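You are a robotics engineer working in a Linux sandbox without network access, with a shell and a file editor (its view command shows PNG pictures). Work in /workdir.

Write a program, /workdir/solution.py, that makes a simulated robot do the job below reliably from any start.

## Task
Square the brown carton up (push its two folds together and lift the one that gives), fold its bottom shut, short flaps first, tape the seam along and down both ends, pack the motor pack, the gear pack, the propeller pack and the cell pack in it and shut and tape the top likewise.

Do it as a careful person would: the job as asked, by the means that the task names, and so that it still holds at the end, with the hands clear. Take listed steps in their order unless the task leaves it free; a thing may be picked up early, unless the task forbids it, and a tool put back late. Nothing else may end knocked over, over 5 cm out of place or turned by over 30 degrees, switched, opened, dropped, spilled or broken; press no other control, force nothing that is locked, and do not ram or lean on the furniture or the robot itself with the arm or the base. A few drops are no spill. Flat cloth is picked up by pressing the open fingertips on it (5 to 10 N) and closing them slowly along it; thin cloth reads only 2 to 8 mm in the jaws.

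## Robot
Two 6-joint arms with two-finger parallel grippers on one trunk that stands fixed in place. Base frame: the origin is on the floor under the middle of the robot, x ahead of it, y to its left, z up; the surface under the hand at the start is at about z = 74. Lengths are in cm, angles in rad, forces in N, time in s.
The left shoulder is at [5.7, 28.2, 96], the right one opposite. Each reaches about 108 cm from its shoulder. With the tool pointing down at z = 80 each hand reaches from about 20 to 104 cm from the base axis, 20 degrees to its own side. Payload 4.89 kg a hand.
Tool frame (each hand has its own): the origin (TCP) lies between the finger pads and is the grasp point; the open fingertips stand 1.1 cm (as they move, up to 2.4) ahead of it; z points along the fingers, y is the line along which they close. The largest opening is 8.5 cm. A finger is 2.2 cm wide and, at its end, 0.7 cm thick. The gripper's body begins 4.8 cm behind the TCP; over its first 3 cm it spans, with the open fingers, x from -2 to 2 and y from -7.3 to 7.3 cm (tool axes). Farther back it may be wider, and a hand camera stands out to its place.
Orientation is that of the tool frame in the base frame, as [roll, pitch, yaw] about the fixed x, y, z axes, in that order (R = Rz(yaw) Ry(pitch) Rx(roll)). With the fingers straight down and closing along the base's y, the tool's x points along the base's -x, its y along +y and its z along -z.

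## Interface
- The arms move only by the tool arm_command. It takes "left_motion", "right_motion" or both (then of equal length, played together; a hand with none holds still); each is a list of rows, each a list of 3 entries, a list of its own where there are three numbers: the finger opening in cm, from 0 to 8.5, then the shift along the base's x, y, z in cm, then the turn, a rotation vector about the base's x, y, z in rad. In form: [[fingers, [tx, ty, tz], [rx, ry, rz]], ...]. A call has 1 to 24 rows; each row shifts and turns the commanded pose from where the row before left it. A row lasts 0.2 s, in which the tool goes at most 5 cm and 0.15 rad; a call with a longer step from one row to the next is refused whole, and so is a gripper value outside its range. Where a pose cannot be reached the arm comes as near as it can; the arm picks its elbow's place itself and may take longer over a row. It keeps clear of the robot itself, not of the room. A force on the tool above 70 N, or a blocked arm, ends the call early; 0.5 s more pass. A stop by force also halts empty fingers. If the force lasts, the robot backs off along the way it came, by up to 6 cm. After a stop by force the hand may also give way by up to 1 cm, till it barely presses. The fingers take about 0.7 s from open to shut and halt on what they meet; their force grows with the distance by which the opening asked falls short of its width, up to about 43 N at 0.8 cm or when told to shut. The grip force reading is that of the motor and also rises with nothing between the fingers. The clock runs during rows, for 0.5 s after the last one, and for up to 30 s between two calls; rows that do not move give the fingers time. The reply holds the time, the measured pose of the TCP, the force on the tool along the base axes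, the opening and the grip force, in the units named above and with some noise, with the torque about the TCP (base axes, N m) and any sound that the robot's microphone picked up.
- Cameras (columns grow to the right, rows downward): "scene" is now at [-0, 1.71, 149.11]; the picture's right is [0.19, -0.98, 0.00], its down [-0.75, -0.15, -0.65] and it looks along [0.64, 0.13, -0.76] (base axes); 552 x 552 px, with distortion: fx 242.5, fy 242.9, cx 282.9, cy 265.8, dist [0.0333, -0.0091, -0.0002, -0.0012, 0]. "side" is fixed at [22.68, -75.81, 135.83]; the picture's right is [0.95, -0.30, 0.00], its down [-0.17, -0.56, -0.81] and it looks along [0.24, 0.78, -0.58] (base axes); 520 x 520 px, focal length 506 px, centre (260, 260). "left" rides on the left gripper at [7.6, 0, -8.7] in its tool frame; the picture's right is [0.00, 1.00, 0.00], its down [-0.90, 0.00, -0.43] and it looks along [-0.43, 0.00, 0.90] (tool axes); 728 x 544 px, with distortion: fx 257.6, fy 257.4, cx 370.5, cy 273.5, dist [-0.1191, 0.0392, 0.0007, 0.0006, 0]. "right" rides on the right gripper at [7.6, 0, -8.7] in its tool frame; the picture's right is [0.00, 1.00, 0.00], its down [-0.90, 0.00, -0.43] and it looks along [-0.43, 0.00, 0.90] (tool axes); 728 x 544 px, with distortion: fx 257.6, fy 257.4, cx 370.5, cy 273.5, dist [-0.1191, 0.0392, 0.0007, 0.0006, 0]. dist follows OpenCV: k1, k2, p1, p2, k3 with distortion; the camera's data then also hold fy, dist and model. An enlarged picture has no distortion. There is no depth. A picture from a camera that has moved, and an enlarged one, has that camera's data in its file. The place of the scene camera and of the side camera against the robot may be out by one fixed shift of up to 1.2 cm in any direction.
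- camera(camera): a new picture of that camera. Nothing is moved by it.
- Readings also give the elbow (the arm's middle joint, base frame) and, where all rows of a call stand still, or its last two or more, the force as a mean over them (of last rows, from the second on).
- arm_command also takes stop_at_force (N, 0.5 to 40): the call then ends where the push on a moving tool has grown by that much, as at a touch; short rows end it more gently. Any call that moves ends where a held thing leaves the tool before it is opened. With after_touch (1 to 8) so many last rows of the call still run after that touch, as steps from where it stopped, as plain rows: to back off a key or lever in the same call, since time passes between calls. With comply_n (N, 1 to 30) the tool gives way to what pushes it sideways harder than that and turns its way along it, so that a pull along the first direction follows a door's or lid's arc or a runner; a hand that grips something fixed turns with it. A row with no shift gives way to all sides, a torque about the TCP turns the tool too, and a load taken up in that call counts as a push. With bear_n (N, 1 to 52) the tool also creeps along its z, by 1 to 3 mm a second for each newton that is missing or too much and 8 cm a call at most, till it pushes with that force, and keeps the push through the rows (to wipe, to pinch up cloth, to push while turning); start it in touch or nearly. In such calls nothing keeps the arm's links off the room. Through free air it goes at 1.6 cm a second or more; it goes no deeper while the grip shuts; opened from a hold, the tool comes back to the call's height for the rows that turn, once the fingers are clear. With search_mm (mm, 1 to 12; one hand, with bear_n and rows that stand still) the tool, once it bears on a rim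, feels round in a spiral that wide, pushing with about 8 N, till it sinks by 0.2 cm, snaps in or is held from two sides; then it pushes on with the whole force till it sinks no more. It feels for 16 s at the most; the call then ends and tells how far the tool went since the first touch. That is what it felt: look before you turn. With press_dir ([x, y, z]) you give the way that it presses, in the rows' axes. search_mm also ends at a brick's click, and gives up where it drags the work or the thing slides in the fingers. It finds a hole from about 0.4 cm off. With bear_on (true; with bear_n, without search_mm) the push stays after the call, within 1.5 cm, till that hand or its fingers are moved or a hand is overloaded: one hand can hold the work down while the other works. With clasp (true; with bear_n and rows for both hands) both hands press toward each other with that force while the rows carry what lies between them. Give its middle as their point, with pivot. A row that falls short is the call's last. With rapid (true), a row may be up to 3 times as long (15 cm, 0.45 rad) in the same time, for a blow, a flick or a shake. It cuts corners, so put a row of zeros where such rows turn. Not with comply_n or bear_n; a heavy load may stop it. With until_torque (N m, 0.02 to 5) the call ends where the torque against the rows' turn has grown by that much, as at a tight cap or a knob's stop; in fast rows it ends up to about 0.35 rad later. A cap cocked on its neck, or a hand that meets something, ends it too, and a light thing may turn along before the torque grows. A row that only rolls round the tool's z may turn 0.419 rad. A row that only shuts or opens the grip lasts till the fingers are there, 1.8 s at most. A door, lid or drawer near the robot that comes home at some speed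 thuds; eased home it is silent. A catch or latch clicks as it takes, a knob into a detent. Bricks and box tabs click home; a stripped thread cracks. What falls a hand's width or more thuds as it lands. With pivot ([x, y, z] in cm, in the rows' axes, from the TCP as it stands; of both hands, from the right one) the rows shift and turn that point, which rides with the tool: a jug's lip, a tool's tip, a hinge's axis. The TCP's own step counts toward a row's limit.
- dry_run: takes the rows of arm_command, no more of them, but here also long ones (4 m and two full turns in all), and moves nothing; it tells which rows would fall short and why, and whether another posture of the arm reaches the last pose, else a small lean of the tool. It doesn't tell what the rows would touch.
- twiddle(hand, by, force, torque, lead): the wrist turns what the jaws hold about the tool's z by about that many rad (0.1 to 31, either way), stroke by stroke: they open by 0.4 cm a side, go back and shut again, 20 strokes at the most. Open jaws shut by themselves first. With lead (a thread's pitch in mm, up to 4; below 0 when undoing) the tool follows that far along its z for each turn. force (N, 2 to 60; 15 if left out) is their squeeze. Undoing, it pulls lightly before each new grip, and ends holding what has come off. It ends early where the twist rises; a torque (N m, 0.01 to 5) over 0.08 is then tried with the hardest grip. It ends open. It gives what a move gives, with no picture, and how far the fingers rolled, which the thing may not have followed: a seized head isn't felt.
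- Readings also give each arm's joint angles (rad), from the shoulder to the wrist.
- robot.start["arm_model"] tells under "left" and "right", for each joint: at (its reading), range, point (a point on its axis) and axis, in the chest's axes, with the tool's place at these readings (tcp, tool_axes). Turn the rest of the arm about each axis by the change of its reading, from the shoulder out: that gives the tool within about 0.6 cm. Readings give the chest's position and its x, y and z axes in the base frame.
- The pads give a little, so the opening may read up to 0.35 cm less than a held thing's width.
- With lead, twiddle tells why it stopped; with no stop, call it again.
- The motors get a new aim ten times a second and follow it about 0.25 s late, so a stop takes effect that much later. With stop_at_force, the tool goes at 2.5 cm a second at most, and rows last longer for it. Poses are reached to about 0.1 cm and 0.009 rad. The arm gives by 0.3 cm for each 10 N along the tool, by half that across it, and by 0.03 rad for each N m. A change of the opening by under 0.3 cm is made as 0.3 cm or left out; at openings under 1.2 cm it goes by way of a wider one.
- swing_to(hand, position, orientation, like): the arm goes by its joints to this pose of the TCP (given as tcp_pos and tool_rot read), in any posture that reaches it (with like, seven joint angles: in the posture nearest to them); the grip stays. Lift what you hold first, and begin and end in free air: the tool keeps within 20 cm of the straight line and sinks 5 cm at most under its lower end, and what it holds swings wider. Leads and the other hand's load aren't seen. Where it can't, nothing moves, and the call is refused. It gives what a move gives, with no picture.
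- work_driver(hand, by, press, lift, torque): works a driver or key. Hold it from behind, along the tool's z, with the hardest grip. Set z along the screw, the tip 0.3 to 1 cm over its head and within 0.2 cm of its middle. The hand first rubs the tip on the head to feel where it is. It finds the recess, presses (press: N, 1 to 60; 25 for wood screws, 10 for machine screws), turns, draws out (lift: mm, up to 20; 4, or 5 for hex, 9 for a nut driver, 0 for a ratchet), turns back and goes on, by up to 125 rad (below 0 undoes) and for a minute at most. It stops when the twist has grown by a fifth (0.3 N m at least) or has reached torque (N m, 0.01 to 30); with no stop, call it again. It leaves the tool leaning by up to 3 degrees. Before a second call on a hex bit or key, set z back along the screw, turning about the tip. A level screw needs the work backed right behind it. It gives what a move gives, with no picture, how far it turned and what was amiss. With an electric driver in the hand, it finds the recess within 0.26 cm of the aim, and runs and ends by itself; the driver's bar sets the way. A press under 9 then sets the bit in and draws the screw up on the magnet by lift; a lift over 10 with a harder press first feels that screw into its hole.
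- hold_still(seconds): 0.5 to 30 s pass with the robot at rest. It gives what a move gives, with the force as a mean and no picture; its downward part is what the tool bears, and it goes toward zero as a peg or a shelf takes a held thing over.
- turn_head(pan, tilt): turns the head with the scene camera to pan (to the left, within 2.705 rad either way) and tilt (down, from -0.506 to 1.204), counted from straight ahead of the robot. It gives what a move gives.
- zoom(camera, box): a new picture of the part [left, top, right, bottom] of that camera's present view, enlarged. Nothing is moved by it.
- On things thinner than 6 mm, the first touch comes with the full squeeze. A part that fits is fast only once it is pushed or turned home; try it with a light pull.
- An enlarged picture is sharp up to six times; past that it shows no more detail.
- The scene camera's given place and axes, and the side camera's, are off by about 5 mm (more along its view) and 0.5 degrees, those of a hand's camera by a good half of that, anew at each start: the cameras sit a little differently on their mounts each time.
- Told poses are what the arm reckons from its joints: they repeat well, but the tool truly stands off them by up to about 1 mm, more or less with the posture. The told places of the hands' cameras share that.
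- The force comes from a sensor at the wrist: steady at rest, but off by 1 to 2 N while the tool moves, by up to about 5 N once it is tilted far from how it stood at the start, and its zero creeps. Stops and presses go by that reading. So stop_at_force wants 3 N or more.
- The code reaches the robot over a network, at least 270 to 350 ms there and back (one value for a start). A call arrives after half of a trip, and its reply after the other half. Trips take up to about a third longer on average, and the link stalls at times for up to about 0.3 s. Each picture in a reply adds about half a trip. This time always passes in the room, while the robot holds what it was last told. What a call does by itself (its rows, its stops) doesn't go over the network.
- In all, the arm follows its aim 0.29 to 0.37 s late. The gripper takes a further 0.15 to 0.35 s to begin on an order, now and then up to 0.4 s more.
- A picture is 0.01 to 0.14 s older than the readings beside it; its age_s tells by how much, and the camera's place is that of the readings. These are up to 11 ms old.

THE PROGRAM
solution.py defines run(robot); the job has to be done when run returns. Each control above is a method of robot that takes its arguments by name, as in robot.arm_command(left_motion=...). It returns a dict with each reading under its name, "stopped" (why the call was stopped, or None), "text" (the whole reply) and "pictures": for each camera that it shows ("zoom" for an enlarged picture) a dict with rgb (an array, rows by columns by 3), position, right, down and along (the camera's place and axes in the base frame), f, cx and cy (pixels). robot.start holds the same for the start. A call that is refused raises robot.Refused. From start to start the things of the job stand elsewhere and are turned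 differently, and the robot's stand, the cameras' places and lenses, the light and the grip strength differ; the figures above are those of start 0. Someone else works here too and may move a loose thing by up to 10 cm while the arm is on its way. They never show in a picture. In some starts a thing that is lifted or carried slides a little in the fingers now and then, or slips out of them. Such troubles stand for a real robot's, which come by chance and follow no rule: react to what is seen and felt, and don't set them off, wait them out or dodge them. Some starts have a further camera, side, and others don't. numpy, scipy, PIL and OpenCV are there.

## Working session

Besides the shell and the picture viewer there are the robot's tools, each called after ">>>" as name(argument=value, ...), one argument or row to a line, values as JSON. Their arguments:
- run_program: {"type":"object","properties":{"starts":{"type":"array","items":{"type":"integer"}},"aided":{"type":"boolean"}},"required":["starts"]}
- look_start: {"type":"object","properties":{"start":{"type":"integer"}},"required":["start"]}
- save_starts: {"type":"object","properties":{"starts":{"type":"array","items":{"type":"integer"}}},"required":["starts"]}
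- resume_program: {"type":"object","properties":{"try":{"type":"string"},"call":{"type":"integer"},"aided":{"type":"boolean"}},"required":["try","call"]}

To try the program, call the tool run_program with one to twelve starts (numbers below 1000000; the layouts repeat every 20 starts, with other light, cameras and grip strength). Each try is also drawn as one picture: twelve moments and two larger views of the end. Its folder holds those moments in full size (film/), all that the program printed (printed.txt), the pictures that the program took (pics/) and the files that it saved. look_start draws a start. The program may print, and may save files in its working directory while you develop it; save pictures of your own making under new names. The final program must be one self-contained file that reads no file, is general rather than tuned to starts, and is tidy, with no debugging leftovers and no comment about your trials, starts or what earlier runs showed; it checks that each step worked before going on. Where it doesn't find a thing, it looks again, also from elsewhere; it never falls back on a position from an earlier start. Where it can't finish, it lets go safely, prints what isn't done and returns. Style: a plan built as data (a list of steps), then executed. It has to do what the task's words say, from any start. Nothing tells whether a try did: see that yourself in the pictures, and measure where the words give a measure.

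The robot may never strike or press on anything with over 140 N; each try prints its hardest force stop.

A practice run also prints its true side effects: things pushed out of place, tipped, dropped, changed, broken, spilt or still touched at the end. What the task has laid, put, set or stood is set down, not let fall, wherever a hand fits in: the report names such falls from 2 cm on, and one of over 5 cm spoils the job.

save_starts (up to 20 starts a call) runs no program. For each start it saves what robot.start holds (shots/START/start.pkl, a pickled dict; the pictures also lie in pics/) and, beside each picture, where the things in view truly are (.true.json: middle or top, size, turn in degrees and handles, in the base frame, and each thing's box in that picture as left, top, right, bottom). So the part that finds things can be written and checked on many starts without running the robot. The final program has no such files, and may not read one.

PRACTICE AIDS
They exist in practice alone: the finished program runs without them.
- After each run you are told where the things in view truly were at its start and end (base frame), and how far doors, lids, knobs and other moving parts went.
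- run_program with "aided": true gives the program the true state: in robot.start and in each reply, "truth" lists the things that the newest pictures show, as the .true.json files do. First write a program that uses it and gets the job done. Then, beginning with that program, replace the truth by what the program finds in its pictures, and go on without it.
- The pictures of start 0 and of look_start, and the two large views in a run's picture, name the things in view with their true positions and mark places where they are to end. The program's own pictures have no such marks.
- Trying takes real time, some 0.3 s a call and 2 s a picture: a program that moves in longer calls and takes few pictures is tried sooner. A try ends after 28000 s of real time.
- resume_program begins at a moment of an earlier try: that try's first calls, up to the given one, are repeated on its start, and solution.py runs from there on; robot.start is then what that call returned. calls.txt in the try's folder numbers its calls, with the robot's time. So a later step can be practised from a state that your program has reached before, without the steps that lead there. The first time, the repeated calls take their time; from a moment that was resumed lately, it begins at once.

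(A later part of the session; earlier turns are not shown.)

```bash
cd /workdir && wc -l src/* && cat src/a_core.py
```

```text
  407 src/a_core.py
  293 src/b_sight.py
  204 src/c_ways.py
  401 src/d_job.py
   39 src/e_plan.py
 1344 total
"""Square up a flat carton, tape its bottom shut, pack it, and tape its top shut.

Lengths are in cm and forces in N, in the robot's base frame. Angles are in degrees, those
of the joints in rad. A pose is a 4 x 4 matrix. A key is a hand's pose with its finger
opening. A leg gives keys to one hand or to both, which then pass them together.
"""
import math

import cv2
import numpy as np
from scipy.spatial.transform import Rotation

HANDS = ("left", "right")
X, Y, Z = np.eye(3)
TABLE = 74.0


class Failure(Exception):
    """A step did not work."""


class Dropped(Failure):
    """What a hand held has left it."""


# ------------------------------------------------------------------ geometry

def sin(degrees):
    return math.sin(math.radians(degrees))


def cos(degrees):
    return math.cos(math.radians(degrees))


def vec(*values):
    return np.array(values, float)


def unit(v):
    return v / np.linalg.norm(v, axis=-1, keepdims=True)


def dot(a, b):
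    return (a * b).sum(-1)


def cross(a, b):
    return a[..., [1, 2, 0]] * b[..., [2, 0, 1]] - a[..., [2, 0, 1]] * b[..., [1, 2, 0]]


def shift(x=0.0, y=0.0, z=0.0):
    pose = np.eye(4)
    pose[:3, 3] = x, y, z
    return pose


def spin(axis, degrees):
    """The pose that is turned about "x", "y" or "z"."""
    i, j = {"x": (1, 2), "y": (2, 0), "z": (0, 1)}[axis]
    pose = np.eye(4)
    pose[i, i] = pose[j, j] = cos(degrees)
    pose[j, i], pose[i, j] = sin(degrees), -sin(degrees)
    return pose


def place(x, y, yaw):
    """A level pose on the table."""
    return shift(x, y, TABLE) @ spin("z", yaw)


def yaw_of(pose):
    return math.degrees(math.atan2(pose[1, 0], pose[0, 0]))


def spot_of(pose):
    return vec(pose[0, 3], pose[1, 3], yaw_of(pose))


def carried(pose, points):
    return points @ pose[:3, :3].T + pose[:3, 3]


def difference(start, end):
    """The shift and the rotation vector that lead from one pose to another."""
    return end[:3, 3] - start[:3, 3], Rotation.from_matrix(end[:3, :3] @ start[:3, :3].T).as_rotvec()


def moved(pose, by, turn):
    result = shift(*(pose[:3, 3] + by))
    result[:3, :3] = Rotation.from_rotvec(turn).as_matrix() @ pose[:3, :3]
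    return result


def raised(key, height):
    return shift(z=height) @ key[0], key[1]


def backed(key, distance):
    return key[0] @ shift(z=-distance), key[1]


def finger_reach(opening):
    """How far the fingertips stand ahead of the TCP."""
    return math.sqrt(5.7 ** 2 - (opening / 2 - 0.5) ** 2) - 3.28


def leaning(bearing, lean):
    """Fingers down, with the camera toward the bearing and the hand leaning that way."""
    return spin("z", bearing) @ spin("y", lean) @ spin("x", 180)


def touching(frame, point, attitude, opening, x=0.0, y=0.0):
    """The key that puts the spot (x, y) of the fingertips on a point given in the frame."""
    return frame @ shift(*point) @ attitude @ shift(-x, -y, -finger_reach(opening)), opening


# ------------------------------------------------------------------ the arms' model

SIDE = {"left": -1, "right": 1}
UPPER_ARM, FOREARM, OFFSET, WRIST, TOOL = 42.5, 39.2, 13.4, 10.0, 24.2
JOINT_LOW = vec(-2.9, -0.7, 0.25, -1.05, 0.3, -2.95)
JOINT_HIGH = vec(2.9, 1.9, 2.75, 4.6, 2.84, 2.95)


def shoulder(hand):
    return vec(6, -42 * SIDE[hand], 96)


def arm_plane(hand, pan):
    """The level direction in which the arm points, and the one to which its links stand off."""
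    ahead = np.stack([np.cos(pan), np.sin(pan), 0 * pan], -1)
    return ahead, SIDE[hand] * cross(Z, ahead)


def joints_for(hand, poses):
    """Joint angles for tool poses; the elbow's angle goes below zero out of reach."""
    side, x, z = SIDE[hand], poses[:, :3, 0], poses[:, :3, 2]
    wrist = poses[:, :3, 3] - TOOL * z - shoulder(hand)
    pan = np.arctan2(wrist[:, 1], wrist[:, 0])
    pan -= side * np.arcsin(np.minimum(1, OFFSET / np.hypot(wrist[:, 0], wrist[:, 1])))
    ahead, aside = arm_plane(hand, pan)
    link = unit(side * cross(z, aside))
    out, up = dot(wrist - WRIST * link, ahead), (wrist - WRIST * link)[:, 2]
    stretch = (out ** 2 + up ** 2 - UPPER_ARM ** 2 - FOREARM ** 2) / (2 * UPPER_ARM * FOREARM)
    elbow = np.arccos(np.clip(stretch, -1, 1)) - np.maximum(0, stretch - 1)
    lift = np.arctan2(out, up) - np.arctan2(FOREARM * np.sin(elbow), UPPER_ARM + FOREARM * np.cos(elbow))
    pitch = (lift + elbow + np.arctan2(link[:, 2], dot(link, ahead)) + 1.34) % (2 * np.pi) - 1.34
    roll = side * np.arctan2(dot(cross(-link, x), z), dot(-link, x))
    return np.stack([side * pan, lift, elbow, pitch, np.arccos(np.clip(dot(z, aside), -1, 1)), roll], -1)


def skeleton(hand, joints):
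    """The tool poses at these joint angles, and the arm's links as (from, to, radius, balls)."""
    side = SIDE[hand]
    pan, lift, elbow, pitch, bend, roll = joints.T[:, :, None]
    ahead, aside = arm_plane(hand, side * pan[:, 0])
    base = shoulder(hand) + 0 * ahead
    middle = base + UPPER_ARM * (ahead * np.sin(lift) + Z * np.cos(lift))
    end = middle + FOREARM * (ahead * np.sin(lift + elbow) + Z * np.cos(lift + elbow))
    link = ahead * np.cos(pitch - lift - elbow) + Z * np.sin(pitch - lift - elbow)
    wrist = end + OFFSET * aside + WRIST * link
    z = aside * np.cos(bend) + side * cross(aside, link) * np.sin(bend)
    x = -link * np.cos(roll) - side * cross(z, link) * np.sin(roll)
    poses = np.tile(np.eye(4), (len(joints), 1, 1))
    poses[:, :3] = np.stack([x, cross(z, x), z, wrist + TOOL * z], -1)
    links = [(base - 12 * Z, base + 2 * Z, 8.0, 3),
             (base + 14 * aside, middle + 14 * aside, 6.0, 8),
             (middle + 2 * aside, end + aside, 4.5, 8),
             (end - aside, end + OFFSET * aside, 4.5, 3),
             (wrist - 5 * link, wrist, 4.5, 2),
             (wrist + 4 * z, wrist + 15.5 * z, 4.2, 4)]
    return poses, links


UPPER_BALLS = 11
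WRIST_BALLS = 19
HAND_BALLS = np.array([[8.3, 0, -9.8, 2.3], [-3.4, 0, -10, 2.3], [0, 5.2, -8.5, 1.8], [0, -5.2, -8.5, 1.8],
                       [0, 1.3, -4, 1.5], [0, -1.3, -4, 1.5], [0, 0.3, 0.3, 1.1], [0, -0.3, 0.3, 1.1]])
FINGER_SIGNS = vec(0, 0, 0, 0, 1, -1, 1, -1)
NO_LOAD = np.zeros((0, 4))


def balls_of(hand, joints, openings, load):
    """Centres and radii of balls that cover the arm, its hand and what the hand holds."""
    poses, links = skeleton(hand, joints)
    centres = [a[:, None] + (b - a)[:, None] * np.linspace(0, 1, n)[:, None] for a, b, _, n in links]
    radii = [np.full(n, radius) for _, _, radius, n in links]
    local = np.tile(np.vstack([HAND_BALLS, load])[:, :3], (len(joints), 1, 1))
    local[:, :len(HAND_BALLS), 1] += np.outer(openings / 2, FINGER_SIGNS)
    centres.append(local @ poses[:, :3, :3].transpose(0, 2, 1) + poses[:, None, :3, 3])
    return np.concatenate(centres, 1), np.concatenate(radii + [HAND_BALLS[:, 3], load[:, 3]])


def gaps(centres, radii, other_centres, other_radii):
    """For each moment, the least gap between two sets of balls."""
    square = (dot(centres, centres)[:, :, None] + dot(other_centres, other_centres)[:, None]
              - 2 * centres @ other_centres.transpose(0, 2, 1))
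    return (np.sqrt(np.abs(square)) - radii[:, None] - other_radii).min((1, 2))


# ------------------------------------------------------------------ room to move

def solid(frame, faces):
    """A convex body, from its faces (outward normal, a point on it) in a frame."""
    normals = unit(np.array([normal for normal, _ in faces], float)) @ frame[:3, :3].T
    return normals, dot(normals, carried(frame, np.array([point for _, point in faces], float)))


def block(frame, length, width, height):
    return solid(frame, [(s * axis, s * axis * size / 2) for s in (1, -1) for axis, size in ((X, length), (Y, width))]
                 + [(Z, Z * height)])


def distance_to(bodies, points):
    return np.min([(points @ normals.T - offsets).max(-1) for normals, offsets in bodies], 0)


ROBOT_BODY = [block(shift(0, 0, 0), 34, 130, 80), block(shift(-4, 0, 0), 20, 16, 160)]


def clearance(joints, openings, loads, bodies, hands=HANDS):
    """For each kind of limit and each moment, the arms' room; a rad of a joint counts as 20 cm."""
    room, balls = [], {hand: balls_of(hand, joints[hand], openings[hand], loads[hand]) for hand in HANDS}
    for hand in hands:
        centres, radii = balls[hand]
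        lower, lower_radii = centres[:, WRIST_BALLS:], radii[WRIST_BALLS:]
        bulky = lower_radii > 1.2
        room += [20 * np.minimum(joints[hand] - JOINT_LOW, JOINT_HIGH - joints[hand]).min(1),
                 gaps(lower, lower_radii, centres[:, :UPPER_BALLS], radii[:UPPER_BALLS]) - 1,
                 (distance_to(bodies + ROBOT_BODY, lower) - lower_radii).min(1),
                 (lower[:, bulky, 2] - lower_radii[bulky] - TABLE).min(1) + 1.5]
    room.append(gaps(*balls["left"], *balls["right"]))
    return np.array(room)


def moments(legs, keys):
    """Both hands' keys at each key of the legs; a hand without keys stays where it is."""
    keys, track = dict(keys), {hand: [] for hand in HANDS}
    for leg in legs:
        for i in range(max(map(len, leg.values()))):
            keys.update({hand: way[min(i, len(way) - 1)] for hand, way in leg.items()})
            for hand in HANDS:
                track[hand].append(keys[hand])
    return track


def room_along(legs, keys, bodies, loads=None):
    """The room along legs that begin from the keys, as one number for each kind of limit."""
    track = moments(legs, keys)
    joints = {hand: joints_for(hand, np.array([pose for pose, _ in track[hand]])) for hand in HANDS}
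    openings = {hand: np.array([opening for _, opening in track[hand]], float) for hand in HANDS}
    loads = {hand: (loads or {}).get(hand, NO_LOAD) for hand in HANDS}
    return clearance(joints, openings, loads, bodies, [hand for hand in HANDS if any(hand in leg for leg in legs)]).min(1)


def merit(room):
    """Scarce room weighs heavily, plenty of it hardly counts."""
    return -np.log(np.exp(-np.maximum(room, -50) / 1.5).sum() + 0.02) * 1.5


def search(room_of, usual, spread, rounds=8, batch=40):
    """Settings near the usual ones that leave the most room, and the least room they leave."""
    rng = np.random.default_rng(0)
    usual, spread = np.array(usual, float), np.array(spread, float)
    tried, middle, width = [], usual, spread
    for _ in range(rounds):
        for settings in [middle, *(middle + width * rng.normal(size=(batch, len(usual))))]:
            settings = np.clip(settings, usual - 2 * spread, usual + 2 * spread)
            room = room_of(*settings)
            tried.append((merit(room) - 0.1 * (((settings - usual) / spread) ** 2).sum(), room.min(), settings))
        tried.sort(key=lambda entry: -entry[0])
        best = np.array([settings for _, _, settings in tried[:8]])
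        middle, width = best.mean(0), best.std(0) * 1.2 + 0.04 * spread
    return tried[0][2], tried[0][1]


# ------------------------------------------------------------------ moving

class Arms:
    """Moves the hands through keys and keeps the newest readings."""

    def __init__(self, robot):
        self.robot, self.reading, self.sounds = robot, robot.start, []
        self.keys = {hand: (self.pose(hand), min(8.5, max(0.0, self.width(hand)))) for hand in HANDS}
        self.loads = {hand: NO_LOAD for hand in HANDS}

    def pose(self, hand):
        pose = shift(*self.reading[hand + "_tcp_pos"])
        pose[:3, :3] = Rotation.from_euler("xyz", self.reading[hand + "_tool_rot"]).as_matrix()
        return pose

    def width(self, hand):
        return self.reading[hand + "_gripper_width"]

    def force(self, hand):
        return np.array(self.reading[hand + "_wrist_force"], float)

    def take(self, reading):
        self.reading = reading
        for line in reading["text"].splitlines():
            if line.startswith("heard:"):
                self.sounds += line[6:].replace(",", " ").split()

    def resume_from_reading(self, hands):
        for hand in hands:
            self.keys[hand] = self.pose(hand), self.keys[hand][1]

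    def rows_for(self, leg, step, turn):
        """The leg cut into keys that lie at most a step and a turn apart."""
        rows, last = {hand: [] for hand in leg}, {hand: self.keys[hand] for hand in leg}
        for i in range(max(map(len, leg.values()))):
            goal = {hand: way[min(i, len(way) - 1)] for hand, way in leg.items()}
            ways = {hand: difference(last[hand][0], goal[hand][0]) for hand in leg}
            count = max(1, *(math.ceil(max(np.linalg.norm(by) / step, np.linalg.norm(about) / turn) - 1e-6)
                             for by, about in ways.values()))
            for hand, (by, about) in ways.items():
                rows[hand] += [(moved(last[hand][0], by * k / count, about * k / count), goal[hand][1])
                               for k in range(1, count + 1)]
            last = goal
        return rows

    def follow(self, leg, step=3.0, turn=0.12, **options):
        """Plays a leg in straight lines. Tells whether it was stopped by a touch that was asked for."""
        rows = self.rows_for(leg, step, turn)
        done, total, repeated = 0, len(rows[next(iter(leg))]), []
        while done < total:
            motions = {}
            for hand in leg:
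                motions[hand + "_motion"] = motion = []
                for key in rows[hand][done:done + 24]:
                    by, about = difference(self.keys[hand][0], key[0])
                    by, about = by / max(1, np.linalg.norm(by) / 4.99), about / max(1, np.linalg.norm(about) / 0.149)
                    motion.append([float(key[1]), by.tolist(), about.tolist()])
                    self.keys[hand] = moved(self.keys[hand][0], by, about), key[1]
            self.take(self.robot.arm_command(**motions, **options))
            stopped = self.reading["stopped"]
            if not stopped:
                done += 24
                continue
            self.resume_from_reading(HANDS)
            if "left the tool" in stopped:
                if any(len(self.loads[hand]) and self.width(hand) < 1 for hand in leg):
                    raise Dropped("what the hand held has slipped out")
                row = done + int(stopped.split()[3]) - 1
                done = row + (repeated.count(row) > 1)
                repeated.append(row)
            elif "stop_at_force" in options:
                return True
            else:
                raise Failure("a move was " + stopped)
        for hand in leg:
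            by, about = difference(self.keys[hand][0], self.pose(hand))
            if np.linalg.norm(by) > 2.0 or np.linalg.norm(about) > 0.15:
                self.resume_from_reading(leg)
                raise Failure(f"the {hand} hand fell short of its way")
        return False

    def grip(self, hand, opening):
        self.follow({hand: [(self.keys[hand][0], opening)]})

    def press(self, hand, force, unloaded):
        """Lowers or lifts a hand till it bears down with about this force."""
        for _ in range(6):
            missing = force - (self.force(hand) - unloaded)[2]
            if abs(missing) < 1.2:
                return
            self.follow({hand: [raised(self.keys[hand], -np.clip(missing / 30, -0.3, 0.3))]})
        raise Failure(f"the {hand} hand found nothing firm to press on")

    def room_on(self, stops, openings, bodies, hands):
        """The joint angles along straight ways from stop to stop, and the room at each of them."""
        counts = [int(max(np.abs(stops[hand][i + 1] - stops[hand][i]).max() for hand in HANDS) / 0.06) + 1
                  for i in range(len(stops["left"]) - 1)]
        joints = {hand: np.vstack([np.linspace(a, b, n + 1)[1:] for a, b, n in zip(stops[hand], stops[hand][1:], counts)])
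                  for hand in HANDS}
        openings = {hand: np.full(sum(counts), openings[hand]) for hand in HANDS}
        return joints, clearance(joints, openings, self.loads, bodies, hands).min(0)

    def travel(self, goals, bodies, step=4.5, turn=0.14):
        """Takes hands through free air to their goal keys, by a detour where one is needed."""
        rng = np.random.default_rng(1)
        ends = {hand: joints_for(hand, np.array([self.keys[hand][0], goals.get(hand, self.keys[hand])[0]]))
                for hand in HANDS}
        openings = {hand: goals.get(hand, self.keys[hand])[1] for hand in HANDS}
        at_ends = clearance(ends, {hand: np.full(2, openings[hand]) for hand in HANDS}, self.loads, bodies, goals).min(0)
        best = None
        for attempt in range(600):
            stops = {hand: list(ends[hand]) for hand in HANDS}
            for share in () if attempt == 0 else (0.5,) if attempt < 120 else (0.2, 0.8):
                for hand in HANDS:
                    via = ends[hand][0] + (ends[hand][1] - ends[hand][0]) * (share + rng.uniform(-0.2, 0.2))
                    detour = rng.normal([0, -0.15, 0, 0, 0, 0], 0.2) * rng.uniform(0.2, 1 + attempt / 300)
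                    stops[hand].insert(-1, via + detour * (hand in goals))
            joints, room = self.room_on(stops, openings, bodies, goals)
            gone = np.arange(len(room))
            wanted = np.minimum(3.0, np.minimum(at_ends[0] + 0.25 * gone, at_ends[1] + 0.25 * gone[::-1]) - 0.3)
            cost = len(room) + 40 * max(0, (wanted - room).max())
            if (room > np.minimum(wanted, 0.7)).all() and (best is None or cost < best[0]):
                best = cost, joints, cost == len(room)
            if best and (attempt == 0 and best[2] or attempt in (119, 299)):
                break
        if best is None:
            raise Failure("no free way for the arms")
        self.follow({hand: [(pose, openings[hand]) for pose in skeleton(hand, best[1][hand])[0]] for hand in goals},
                    step, turn)
        self.resume_from_reading(goals)
```

```bash
cd /workdir && cat src/b_sight.py
```

```text
# ------------------------------------------------------------------ sight

DIRECTIONS = 12
COLOURS = ("brown", "other", "pale", "dark", "red", "orange", "green", "blue")
WOOD = vec(0.80, 0.68, 0.50)


def ramp(value, low, high):
    return np.clip((value - low) / (high - low), 0, 1)


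def colour_maps(rgb):
    """How well each pixel fits each of COLOURS, with the table's wood as the reference colour."""
    hue, sat, value = cv2.split(cv2.cvtColor(rgb, cv2.COLOR_RGB2HSV))
    wood = (abs(hue - 33) < 14) & (abs(sat - 0.4) < 0.24) & (value > 0.45)
    if wood.mean() > 0.03:
        rgb = rgb * (WOOD / np.median(rgb[wood], 0)).astype(np.float32)
    hue, sat, value = cv2.split(cv2.cvtColor(rgb, cv2.COLOR_RGB2HSV))

    def near(middle, width):
        return ramp(abs((hue - middle + 180) % 360 - 180), width + 6, width)

    brown = near(34, 11) * ramp(sat, 0.18, 0.27) * ramp(sat, 0.72, 0.6) * ramp(value, 0.42, 0.56)
    lit = ramp(value, 0.12, 0.22)
    return [brown, 1 - brown, ramp(sat, 0.3, 0.18) * ramp(value, 0.55, 0.7), ramp(sat, 0.4, 0.25) * ramp(value, 0.7, 0.5),
            near(355, 15) * ramp(sat, 0.2, 0.45) * lit, near(27, 10) * ramp(sat, 0.52, 0.68) * lit,
            near(145, 32) * ramp(sat, 0.08, 0.3) * lit, near(218, 18) * ramp(sat, 0.2, 0.45) * lit]


def edge_maps(rgb):
    """The strength of edges, from 0 to 1, for each direction in which they may run."""
    shade = np.log(cv2.GaussianBlur(rgb, (0, 0), 1.0) + 0.06)
    shade += 1.5 * (shade - shade.mean(-1, keepdims=True))
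    gx, gy = cv2.Sobel(shade, -1, 1, 0), cv2.Sobel(shade, -1, 0, 1)
    xx, xy, yy = dot(gx, gx), dot(gx, gy), dot(gy, gy)
    noise = 3 * np.median(np.sqrt(xx + yy)) + 0.05
    maps = []
    for angle in np.arange(DIRECTIONS) * 180 / DIRECTIONS:
        along = np.abs(xx * cos(angle) ** 2 + yy * sin(angle) ** 2 + xy * sin(2 * angle))
        strength = np.maximum(0, np.sqrt(np.abs(xx + yy - along)) - 1.5 * np.sqrt(along))
        maps.append(strength / (strength + noise))
    return maps


def gripper_hulls(pose, opening):
    """Corners of the parts of a gripper that stand in its own camera's view."""
    inner, tip = opening / 2 - 0.25, finger_reach(opening) + 0.3
    finger = [(x, inner + y, tip - z) for x in (-1.4, 1.4) for y, z in ((0, 0), (1.2, 0), (0, 4.6), (2.6, 4.6))]
    links = [(x, y, z) for x in (-2.2, 2.2)
             for y, z in ((inner, tip - 4), (inner + 2.6, tip - 4.6), (7.2, -7), (7.2, -9), (0.3, -8))]
    body = [(x, y, z) for x in (-3.9, 3.9) for y in (-3.9, 3.9) for z in (-5.3, -10)]
    return [carried(pose, np.array(part) * (1, side, 1)) for part in (finger, links, body) for side in (1, -1)]


class View:
    """A picture without distortion, and what may be read from it beside the robot's balls and hulls."""

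    def __init__(self, picture, balls=(), hulls=()):
        self.position = np.array(picture["position"], float)
        self.axes = np.array([picture[name] for name in ("right", "down", "along")], float)
        self.f, self.cx, self.cy = picture["f"], picture["cx"], picture["cy"]
        rgb = np.ascontiguousarray(picture["rgb"])
        if picture.get("dist") is not None:
            ideal, real = (np.array([[self.f, 0, self.cx], [0, fy, self.cy], [0, 0, 1]])
                           for fy in (self.f, picture.get("fy", self.f)))
            rgb = cv2.undistort(rgb, real, np.array(picture["dist"], float), None, ideal)
        self.rgb = rgb.astype(np.float32) / 255
        self.open = cv2.erode((rgb.max(-1) > 0).astype(np.uint8), np.ones((5, 5)), borderValue=0)
        for points in hulls:
            cv2.fillConvexPoly(self.open, cv2.convexHull(self.pixels(points).astype(np.int32)), 0)
        for *centre, radius in balls:
            right, down, depth = self.axes @ (centre - self.position)
            if depth > 2 * radius:
                middle = int(self.cx + self.f * right / depth), int(self.cy + self.f * down / depth)
                cv2.circle(self.open, middle, int(self.f * radius / depth), 0, -1)
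        self.edges, self.colours = edge_maps(self.rgb), colour_maps(self.rgb)

    def pixels(self, points):
        local = (points - self.position) @ self.axes.T
        return self.f * local[..., :2] / np.maximum(local[..., 2:], 1) + (self.cx, self.cy)

    def sheet(self, slack):
        """All maps, one below the other, widened by so many pixels. What is usual counts as zero."""
        edges, colours = self.edges, self.colours
        if slack >= 1:
            kernel = np.ones((2 * int(slack) + 1,) * 2)
            edges = [cv2.GaussianBlur(cv2.dilate(m, kernel), (0, 0), slack / 2) for m in edges]
            colours = [cv2.GaussianBlur(m, (0, 0), slack / 2) for m in colours]
        wide = (int(30 + 8 * slack),) * 2
        return np.vstack([1.5 * (m - cv2.blur(m, wide)) - 0.1 for m in edges] + [m - 0.5 for m in colours]).astype(np.float32)


class Look:
    """How a thing looks: marks on its edges and coloured patches, in its own frame, true within the slack."""

    def __init__(self, slack=0.0):
        self.marks, self.slack = np.zeros((0, 14), np.float32), slack

    def add(self, points, tangents, faces, kind, weight):
        rows = np.zeros((len(points), 14), np.float32)
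        rows[:, :3], rows[:, 3:6], rows[:, 6:12], rows[:, 12], rows[:, 13] = \
            points, tangents, np.ravel(faces), kind, weight / len(points)
        self.marks = np.vstack([self.marks, rows])
        return self

    def line(self, start, end, weight=1.0, faces=(Z, Z), count=8):
        start, end = vec(*start), vec(*end)
        points = start + np.outer((np.arange(count) + 0.5) / count, end - start)
        return self.add(points, unit(end - start), faces, -1, weight)

    def outline(self, corners, weight=1.0, count=8):
        for start, end in zip(corners, corners[1:] + corners[:1]):
            self.line(start, end, weight, count=count)
        return self

    def circle(self, middle, radius, weight=1.0):
        return self.add(ring(middle, radius), cross(Z, ring((0, 0, 0), 1)), (Z, Z), -1, weight)

    def box(self, length, width, bottom, top, x=0.0, y=0.0, rim=1.0, rest=1.0, count=8):
        """The edges of a box. Each of them shows where one of its two faces does."""
        corners = [vec(sx * length / 2 + x, sy * width / 2 + y, 0) for sx, sy in ((1, -1), (1, 1), (-1, 1), (-1, -1))]
        low, high, normals = Z * bottom, Z * top, [X, Y, -X, -Y]
        for i, normal in enumerate(normals):
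            start, end = corners[i], corners[(i + 1) % 4]
            self.line(start + high, end + high, rim, count=count)
            self.line(start + low, end + low, rest, (normal, normal), count)
            self.line(start + low, start + high, rest * min(1, (top - bottom) / width), (normal, normals[i - 1]), count)
        return self

    def placed(self, frame):
        self.marks[:, :12] = (self.marks[:, :12].reshape(-1, 3) @ frame[:3, :3].T).reshape(-1, 12)
        self.marks[:, :3] += frame[:3, 3]
        return self

    def patch(self, colour, points, weight=1.0):
        return self.add(np.array(points, float), X, (Z, Z), COLOURS.index(colour), weight)

    def evidence(self, view, sheet, around, spots):
        """For each spot (x, y, z, yaw) in the frame around: how well the marks in view fit, and their weight."""
        spots = spots.astype(np.float32)
        c, s = np.cos(np.radians(spots[:, 3])), np.sin(np.radians(spots[:, 3]))
        turns = np.stack([c, -s, 0 * c, s, c, 0 * c, 0 * c, 0 * c, 0 * c + 1], -1).reshape(-1, 3, 3)
        origins = (spots[:, :3] - carried(np.linalg.inv(around), view.position)).astype(np.float32)
        axes = (view.axes @ around[:3, :3]).astype(np.float32)
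        points, tangents, face, other_face = np.split(self.marks[:, :12].T, 4)
        x, y, depth = (axes @ turns @ points + (origins @ axes.T)[:, :, None]).transpose(1, 0, 2)
        tx, ty, tz = (axes @ turns @ tangents).transpose(1, 0, 2)
        x, y = x / np.maximum(depth, 1), y / np.maximum(depth, 1)
        direction = np.rint(np.arctan2(ty - y * tz, tx - x * tz) * (DIRECTIONS / np.pi)).astype(np.int32) % DIRECTIONS
        layer = np.where(self.marks[:, 12] < 0, direction, DIRECTIONS + self.marks[:, 12])
        height, width = view.open.shape
        u, v = np.clip(view.cx + view.f * x, 0, width - 1), np.clip(view.cy + view.f * y, 0, height - 1)
        eye = -(origins[:, None] @ turns)[:, 0]
        facing = np.maximum(*(eye @ normal - (points * normal).sum(0) for normal in (face, other_face))) > 0.1 * depth
        weights = self.marks[:, 13] * (facing & (depth > 1) & (view.open[v.astype(np.int32), u.astype(np.int32)] > 0))
        values = cv2.remap(sheet, u.astype(np.float32), (v + layer * height).astype(np.float32), cv2.INTER_LINEAR)
        return np.array([(values * weights).sum(1), weights.sum(1)])

    def fit(self, views, around, spots, slack):
        """The evidence of all views at each spot, forgiving so many cm."""
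        total = np.zeros((2, len(spots)))
        middle = carried(around, spots[:, :3].mean(0) + self.marks[:, :3].mean(0))
        for view in views:
            sheet = view.sheet(min(slack * view.f / np.linalg.norm(middle - view.position), 20))
            for i in range(0, len(spots), 8000):
                total[:, i:i + 8000] += self.evidence(view, sheet, around, spots[i:i + 8000])
        return total

    def find(self, views, around, reach, swing, step, rise=0.0, share=0.5):
        """The best pose within reach, rise and swing of another, and its fit, which is above 0 for a likeness.

        The fit is less where not even this share of the marks is in view.
        """
        radius = np.linalg.norm(self.marks[:, :2], axis=1).mean()
        cell = vec(step, step, step, min(15.0, math.degrees(step / radius)))
        counts = np.ceil(vec(reach, reach, rise, swing) / cell)
        spots = lattice(*counts) * cell
        for keep in (60, 30, 12, 6, 4, 3, 2, 1):
            fitting, seen = self.fit(views, around, spots, max(cell[0] / 2, self.slack))
            order = np.argsort(-fitting)[:keep]
            if cell[0] < 0.06 or keep == 1:
                best = order[0]
                return (around @ shift(*spots[best, :3]) @ spin("z", spots[best, 3]),
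                        fitting[best] / max(seen[best], share * self.marks[:, 13].sum()))
            cell /= 2
            spots = np.unique((spots[order, None] + lattice(*2 * np.sign(counts)) * cell).reshape(-1, 4).round(4), axis=0)


def lattice(*counts):
    return np.stack(np.meshgrid(*(np.arange(-n, n + 1) for n in counts)), -1).reshape(-1, len(counts))


def ring(middle, radius, count=16):
    return vec(*middle) + radius * np.array([[cos(a), sin(a), 0] for a in np.arange(count) * 360 / count])


def grid(xs, ys, z):
    return [(x, y, z) for x in xs for y in ys]


def corners_of(length, width, z):
    return [(sx * length / 2, sy * width / 2, z) for sx, sy in ((1, -1), (1, 1), (-1, 1), (-1, -1))]


def fingertips_look(opening):
    """In the tool's frame, as the hand's own camera sees them."""
    look, tip, behind = Look(), finger_reach(opening) - 0.2, (-Z, -Z)
    for inner, outer in ((opening / 2, opening / 2 + 0.7), (-opening / 2, -opening / 2 - 0.7)):
        look.line((1.1, inner, tip), (1.1, outer, tip), 1, behind, 4).line((1.1, outer, tip), (1.1, outer, tip - 1), 0.5, behind)
        look.line((-1.1, inner, tip), (1.1, inner, tip), 1, behind).line((-1.1, inner, tip), (-1.1, inner, tip - 3), 1, behind)
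    return look


def flat_carton_look():
    """Its x points from the fold that gives to the fold that stays; the slots lie nearer to that one."""
    look = Look().line((18, -12, 0.7), (18, 12, 0.7), 1.5).line((-18, -12, 1.25), (-18, 12, 1.25), 1.5)
    for side in (1, -1):
        look.line((-18, side * 12.1, 1.25), (3, side * 12.1, 1.25)).line((3, side * 12, 1.25), (18, side * 12, 0.7))
        look.line((3, side * 5, 1.25), (3, side * 12, 1.25), count=4)
        look.line((-18, side * 4.4, 1.25), (3, side * 4.4, 1.25), 0.7).line((3, side * 4.1, 1.25), (18, side * 4.1, 0.7), 0.7)
    return look.patch("brown", grid((-16, -6, 6, 16), (-10, 0, 10), 1) + grid((-20, 20), (-10, 0, 10), 0), 4)


def carton_look(stages):
    """With the bottom toward +y and the top toward -y. Each end has 0, 1 or 2 pairs of flaps folded."""
    look = Look(0.1)
    for side in (1, -1):
        x, z = side * X, side * Z
        for other in (1, -1):
            look.line((side * 10.7, -4.4, other * 7.7), (side * 10.7, 4.4, other * 7.7), 1.2, (x, other * Z))
        for end, stage in zip((1, -1), stages):
            def short_edge(out, at, weight, face):
                look.line((side * out, end * at, -7), (side * out, end * at, 7), weight, (x, face))

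            def long_edge(out, at, weight, face):
                look.line((-10.3, end * at, side * out), (10.3, end * at, side * out), weight, (z, face), 12)

            if stage == 0:
                short_edge(10.85, 4.2, 0.5, x)
                short_edge(10.8, 11.7, 1, end * Y)
                for across in (7.15, -7.15):
                    look.line((side * 10.85, end * 4.5, across), (side * 10.85, end * 11.7, across), 0.6, (x, x), 5)
            else:
                short_edge(10.65, 4.4 + 0.15 * stage, 1, end * Y if stage == 2 else x)
            if stage < 2:
                long_edge(7.85, 4.55, 0.6, z)
                long_edge(7.8, 12.05, 1.3, end * Y)
                for along in (10.4, -10.4):
                    look.line((along, end * 4.8, side * 7.85), (along, end * 12, side * 7.85), 0.6, (z, z), 5)
            else:
                long_edge(7.75, 4.8, 1.5, end * Y)
    return look


def tray_look():
    look = Look().outline(corners_of(19, 25, 1.4))
    look.patch("dark", grid((-8.3, 8.3), (-11, -5, 0, 5, 11), 0.8) + grid((-4, 0, 4), (-11.5, 11.5), 0.8), 3)
    return look.patch("brown", grid((-12, 12), (-10, 0, 10), 0) + grid((-6, 6), (-15, 15), 0), 3)


def leaflet_look():
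    """Its origin is the middle of its front edge, and its x points to its back."""
    look = Look().outline([(0, -21, 0), (0, 21, 0), (13.4, 21, 26.5), (13.4, -21, 26.5)])
    look.patch("pale", [(13.4 * k, y, 26.5 * k) for k in (0.04, 0.44, 0.85) for y in (-20, -10, 0, 10, 20)], 3)
    return look.patch("brown", grid((-2,), (-18, -9, 0, 9, 18), 0), 2)


def table_edge_look():
    """Its origin lies on the table's edge, and its x points onto the table."""
    look, along = Look().line((0, -35, 0), (0, 35, 0), count=15), range(-35, 36, 5)
    return look.patch("brown", grid((2, 5, 10), along, 0), 1.5).patch("other", grid((-4, -8), along, 0))


def gun_look():
    """Its origin lies under the handle, and its x points to the nose."""
    hub = (13.05, 2.65, 5.8)
    look = Look().circle(hub, 3.5, 2).circle(hub, 5.3).box(13, 2.2, 1.4, 4.4, x=0.6, rim=0.5, rest=0.5)
    look.patch("blue", ring(hub, 2.4)).patch("orange", ring(hub, 4.5))
    return look.patch("blue", grid(np.linspace(-5, 5, 8), (0,), 3.5), 2)


def pack_look(colour, length, width, height):
    top = 0.4 + height
    look = Look().box(length, width, 0.4, top, rest=0.4, count=5)
    border = grid(np.linspace(-0.4, 0.4, 5) * length, (0.15 - width / 2, width / 2 - 0.15), top)
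    look.patch(colour, border + grid((0.15 - length / 2, length / 2 - 0.15), (-1.5, 0, 1.5), top), 5)
    return look.patch("pale", grid((-2, 0, 2), (-0.7, 0, 0.7), top), 1.5)


PACKS = {"motor pack": ("red", 7.5, 4.8, 3.0), "gear pack": ("blue", 8.5, 5.2, 2.6),
         "propeller pack": ("green", 8.0, 5.5, 2.4), "cell pack": ("orange", 6.2, 5.2, 3.2)}
```

```bash
cd /workdir && cat src/c_ways.py
```

```text
# ------------------------------------------------------------------ the hands' ways
#
# The carton's frame lies on the table under its middle, with x along its long walls, toward
# the left hand. The left hand works on the +x and +y sides, the right hand on the other two.

END = {"left": 1, "right": -1}
HALF_LENGTH, HALF_WIDTH, BOARD, FLAP = 10.5, 7.5, 0.35, 7.5
SHORT_HINGE, LONG_HINGE = 4.2, 4.55
LYING, BOTTOM_UP, UPRIGHT = 7.85, 12.15, 4.73    # the height of the walls' middle
OPEN = 8.5


def squaring_legs(flat, lean):
    """The left hand backs the fold that stays; a finger of the right one lifts the fold that gives."""
    def left(x, z, tilt=0):
        return touching(flat, (x, 0, z), leaning(0, tilt), 6, -1.1)

    def right(x, z, yaw=0):
        attitude = spin("z", -yaw) @ spin("x", lean + (15 - lean) * yaw / 180) @ leaning(180, 0)
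        return touching(flat, (x, -0.4, z), attitude, 7.5, -1.1, -3.75)

    def staying_fold(angle):
        return 18.1 - 15 * min(1, 1 - cos(angle))

    def giving_fold(angle, stays_at):
        below = 0.1 + 0.9 * np.clip(angle / 45 - 1, 0, 1)
        x = stays_at - 21.2 - 0.5 * sin(angle) - 15 * cos(angle) + min(0, below * cos(angle) / sin(angle))
        return x, 15 * sin(angle) - below

    lift = {"left": [], "right": []}
    for angle, squeeze, tilt, yaw in ((6, 0.8, 0, 0), (10, 0.65, 0, 0), (15, 0.5, 0, 0), (20, 0.35, 0, 0),
                                      (30, 0.2, 0, 0), (45, 0, 0, 0), (55, 0, 5, 0), (60, 0, 10, 30),
                                      (65, 0, 15, 60), (70, 0, 20, 90), (80, 0, 28, 90), (90, 0, 35, 90),
                                      (98, 0, 43, 90), (110, 0, 45, 90)):
        height = 0.25 + 2.2 * sin(tilt)
        slope = height * cos(angle) / sin(angle) if tilt else 0
        x, z = giving_fold(angle, staying_fold(angle))
        lift["left"].append(left(staying_fold(angle) - squeeze - slope, height, tilt))
        lift["right"].append(right(x + squeeze, z, yaw))
    low = 0.25 + 0.65 * sin(lean)
    return {"above": {"left": [left(19.3, 9)], "right": [right(-19.3, 9)]},
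            "down": {"left": [left(19.3, 0.25)], "right": [right(-19.3, low)]},
            "squeeze": {"left": [left(17.2, 0.25)], "right": [right(-17.2, low)]},
            "lift": {hand: keys[:5] for hand, keys in lift.items()},
            "raise": {hand: keys[5:] for hand, keys in lift.items()},
            "make room": {"left": [left(6.1, 2.5, 45), left(13, 9, 40), left(23, 18, 15)]},
            "overbend": {"right": [right(*giving_fold(*at), 90) for at in ((118, 4.5), (126, 6), (134, 8), (136, 10.8))]},
            "ease": {"right": [right(*giving_fold(angle, 10.5), 90) for angle in np.linspace(132, 96, 10)]
                     + [right(-11, 16, 90), right(-15, 22, 90)]}}


def clasp_key(hand, body, gap, lean, swing):
    """Two fingertips at an end wall of the carton, whose body frame lies in the walls' middle."""
    attitude = spin("x", swing) @ leaning(90 - 90 * END[hand], lean)
    return touching(body, (END[hand] * (HALF_LENGTH + gap), 0, 0), attitude, 6, -1.1)


def carry_bodies(start, end):
    """The body frames through which the carton is lifted, rolled about its length and set down."""
    a, b, roll = spot_of(start.pose), spot_of(end.pose), 90 * (end.turns - start.turns)
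    b[2] = a[2] + (b[2] - a[2] + 180) % 360 - 180

    def body(share):
        frame = spin("x", roll * share)
        lowest = carried(frame, start.outline())[:, 2].min()
        return place(*(a + (b - a) * share)) @ shift(z=2.5 - lowest) @ frame

    return ([start.pose @ shift(z=start.height)] + [body(share) for share in np.linspace(0, 1, 10 if roll else 4)]
            + [end.pose @ shift(z=end.height + 0.1) @ spin("x", roll)])


def carry_legs(bodies, grips):
    """The grips are each hand's lean off its end wall, and its swing about the carton's length halfway."""
    roll = math.degrees(math.atan2(bodies[-1][2, 1], bodies[-1][2, 2]))

    def both(*stations):
        return {hand: [clasp_key(hand, body, gap, lean, swing - roll / 2) for body, gap in stations]
                for hand, lean, swing in zip(HANDS, grips[::2], grips[1::2])}

    def off(leg):
        return {hand: [backed(keys[0], 7)] for hand, keys in leg.items()}

    return {"above": off(both((bodies[0], 4))), "beside": both((bodies[0], 4)), "near": both((bodies[0], 0.8)),
            "clasp": both((bodies[0], 0)), "carry": both(*((body, 0) for body in bodies[1:])),
            "let go": both((bodies[-1], 1.5)), "leave": off(both((bodies[-1], 4)))}


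def short_flap_legs(carton, height):
    """Both hands fold the short flaps, pushing along one line so that the carton does not turn.

    The open left hand then rights itself, which puts a finger on each flap.
    """
    hinges = carton @ shift(z=height + SHORT_HINGE)

    def point(hand, angle, off, y=-2.0, radius=5.8):
        return END[hand] * (HALF_LENGTH - radius * sin(angle) + off * cos(angle)), y, radius * cos(angle) + off * sin(angle)

    def left(angle, y=-2.0, tilt=35, lean=0, press=0.0):
        off = 0.2 + 0.35 * abs(cos(angle + tilt)) + 1.1 * sin(lean) - press
        return touching(hinges, point("left", angle, off, y), spin("y", tilt) @ leaning(90, lean), OPEN, y=OPEN / 2 + 0.35)

    def right(angle, press=0.0):
        off = 0.2 + 1.1 * abs(cos(angle + 35)) - press
        return touching(hinges, point("right", angle, off), leaning(195, 35), 0)

    angles = (0, 14, 28, 42, 56, 70, 84)
    return {"above": {"left": [raised(left(-18), 7)], "right": [raised(right(-18), 7)]},
            "down": {"left": [left(-18)], "right": [right(-18)]},
            "fold": {"left": [left(angle) for angle in angles] + [left(88)],
                     "right": [right(angle) for angle in angles] + [right(90, 0.4)]},
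            "take over": {"left": [left(88, 0.5, 24, 4), left(88, 2.2, 10, 12), left(90, 2.2, 0, 12, 0.35)]},
            "leave": {"right": [backed(right(90), 4), raised(backed(right(90), 14), 4)]}}


def long_flap_legs(carton, height, right_lean=42, left_lean=42, yaw=-30):
    """A flap is led round by its edge, pressed toward its hinge, so that the carton does not slide.

    The left hand keeps the short flaps down till the first long one covers them, and ends with
    a finger on each long flap.
    """
    hinges = carton @ shift(z=height + LONG_HINGE)

    def key(hand, angle, radius, lean, x=0.0, off=0.2):
        along, opening, bearing, finger = (-9, 7, 90 + yaw, -3.8) if hand == "left" else (6, 4, -90, 0)
        y = HALF_WIDTH - radius * sin(angle) + off * cos(angle)
        point = along, END[hand] * y, radius * cos(angle) + off * sin(angle)
        return touching(hinges, point, leaning(bearing, lean), opening, x, finger)

    def near(hand):
        return [key(hand, 0, 12, 25, off=3.5), key(hand, 0, 8.7, 25, off=1.1)]

    def by_edge(hand, lean):
        return [key(hand, angle, 7.71 - press, 25 + (lean - 25) * share) for angle, press, share in (
            (0, 0.35, 0), (6, 0.35, 0), (12, 0.35, 0), (20, 0.3, 0.1), (30, 0.25, 0.3), (40, 0.2, 0.6), (50, 0.1, 0.9))]

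    def by_face(hand, lean, radius):
        keys = [key(hand, angle, at, lean, 1.1) for angle, at in ((58, 6.2), (72, 3.1 + radius / 2), (85, radius))]
        return keys + [key(hand, 90, radius, lean, 1.1, -0.2)]

    short_hold = touching(hinges, (0, 3, 11), leaning(90, 12), OPEN, 1.1)
    pressed = by_face("right", right_lean, 4.5)[-1]
    return {"first above": {"right": near("right")[:1]},
            "first": {"right": near("right")[1:] + by_edge("right", right_lean)},
            "make room": {"left": [short_hold, near("left")[0]]},
            "first down": {"right": by_face("right", right_lean, 4.5)},
            "second": {"left": near("left")[1:] + by_edge("left", left_lean) + by_face("left", left_lean, 5.6)},
            "leave": {"right": [raised(pressed, 2), raised(backed(pressed, 8), 5)]}}


GUN_AXIS, ROLLER, ROLLER_RADIUS = 2.9, (23.55, -3.35), 1.2
GUN_BALLS = np.array([[-4.3, 0, GUN_AXIS, 1.9], [-1, 0, GUN_AXIS, 1.9], [19.5, -1, GUN_AXIS, 2.9], [23, -2.5, GUN_AXIS, 2.7]]
                     + [[*middle, 2.9] for middle in ring((13.05, 2.65, GUN_AXIS), 2.9, 6)])
TAPE_LEG = 5.8
WALL = HALF_LENGTH + BOARD / 2 + ROLLER_RADIUS


def gun_grasp(lean):
    """The hand's pose in the gun's frame: on the handle, close to the roll, leaning away from it."""
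    return shift(5.3 - 2.4 * sin(lean), 0, GUN_AXIS + 0.5) @ leaning(180, lean)


def gun_load(grasp):
    return np.column_stack([carried(np.linalg.inv(grasp), GUN_BALLS[:, :3]), GUN_BALLS[:, 3]])


def taping_key(top, grasp, x, z, pitch):
    """The roller's axis at (x, z) of the carton's top frame, the handle so steeply ahead of it."""
    gun = top @ shift(x, 0, z) @ spin("y", pitch) @ spin("x", 90) @ shift(-ROLLER[0], -ROLLER[1], -GUN_AXIS)
    return gun @ grasp, 0.0


def lane_hold_key(top):
    """The left hand on the flap beside the tape's lane."""
    return touching(top, (-2, 5.7, 0), leaning(90, 40), 3, 1.1)


def taping_outline(top, grasp):
    """The taping in a few keys, for planning."""
    rolling = [(14, 4, 87), (13, -TAPE_LEG, 95), (WALL, 0.5, 95), (5, 1.2, 70)]
    ending = [(-3, 1.2, 70), (-10.9, 1.2, 45), (-WALL, -0.3, 35), (-WALL, -TAPE_LEG, 35),
              (-WALL - 2, -TAPE_LEG, 53), (-WALL - 3, 4, 55)]
    return [{"right": [taping_key(top, grasp, *at) for at in rolling]}, {"left": [lane_hold_key(top)]},
            {"right": [taping_key(top, grasp, *at) for at in ending]}]


def top_of(carton, height):
    return carton @ shift(z=height + LONG_HINGE + BOARD / 2)


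def pack_grasp(height, width, depth):
    """The hand's pose in a pack's frame, with the fingertips so deep below its top."""
    return shift(z=height - depth + finger_reach(width)) @ leaning(0, 0)


def gun_bodies(gun):
    roll = [(normal, normal * 5.3) for normal in ring((0, 0, 0), 1, 8)] + [(Z, Z * 5.8)]
    return [solid(gun @ shift(13.05, 2.65), roll), block(gun @ shift(1), 14, 3, 4.5), block(gun @ shift(21, -1.5), 8, 7, 5.6)]


def leaflet_body(leaflet):
    return solid(leaflet, [((-26.5, 0, 13.4), (0, 0, 0)), ((26.5, 0, 6), (20, 0, 0)), (Y, Y * 21), (-Y, -Y * 21),
                           (Z, Z * 26.5), (-X, (0, 0, 0))])
```

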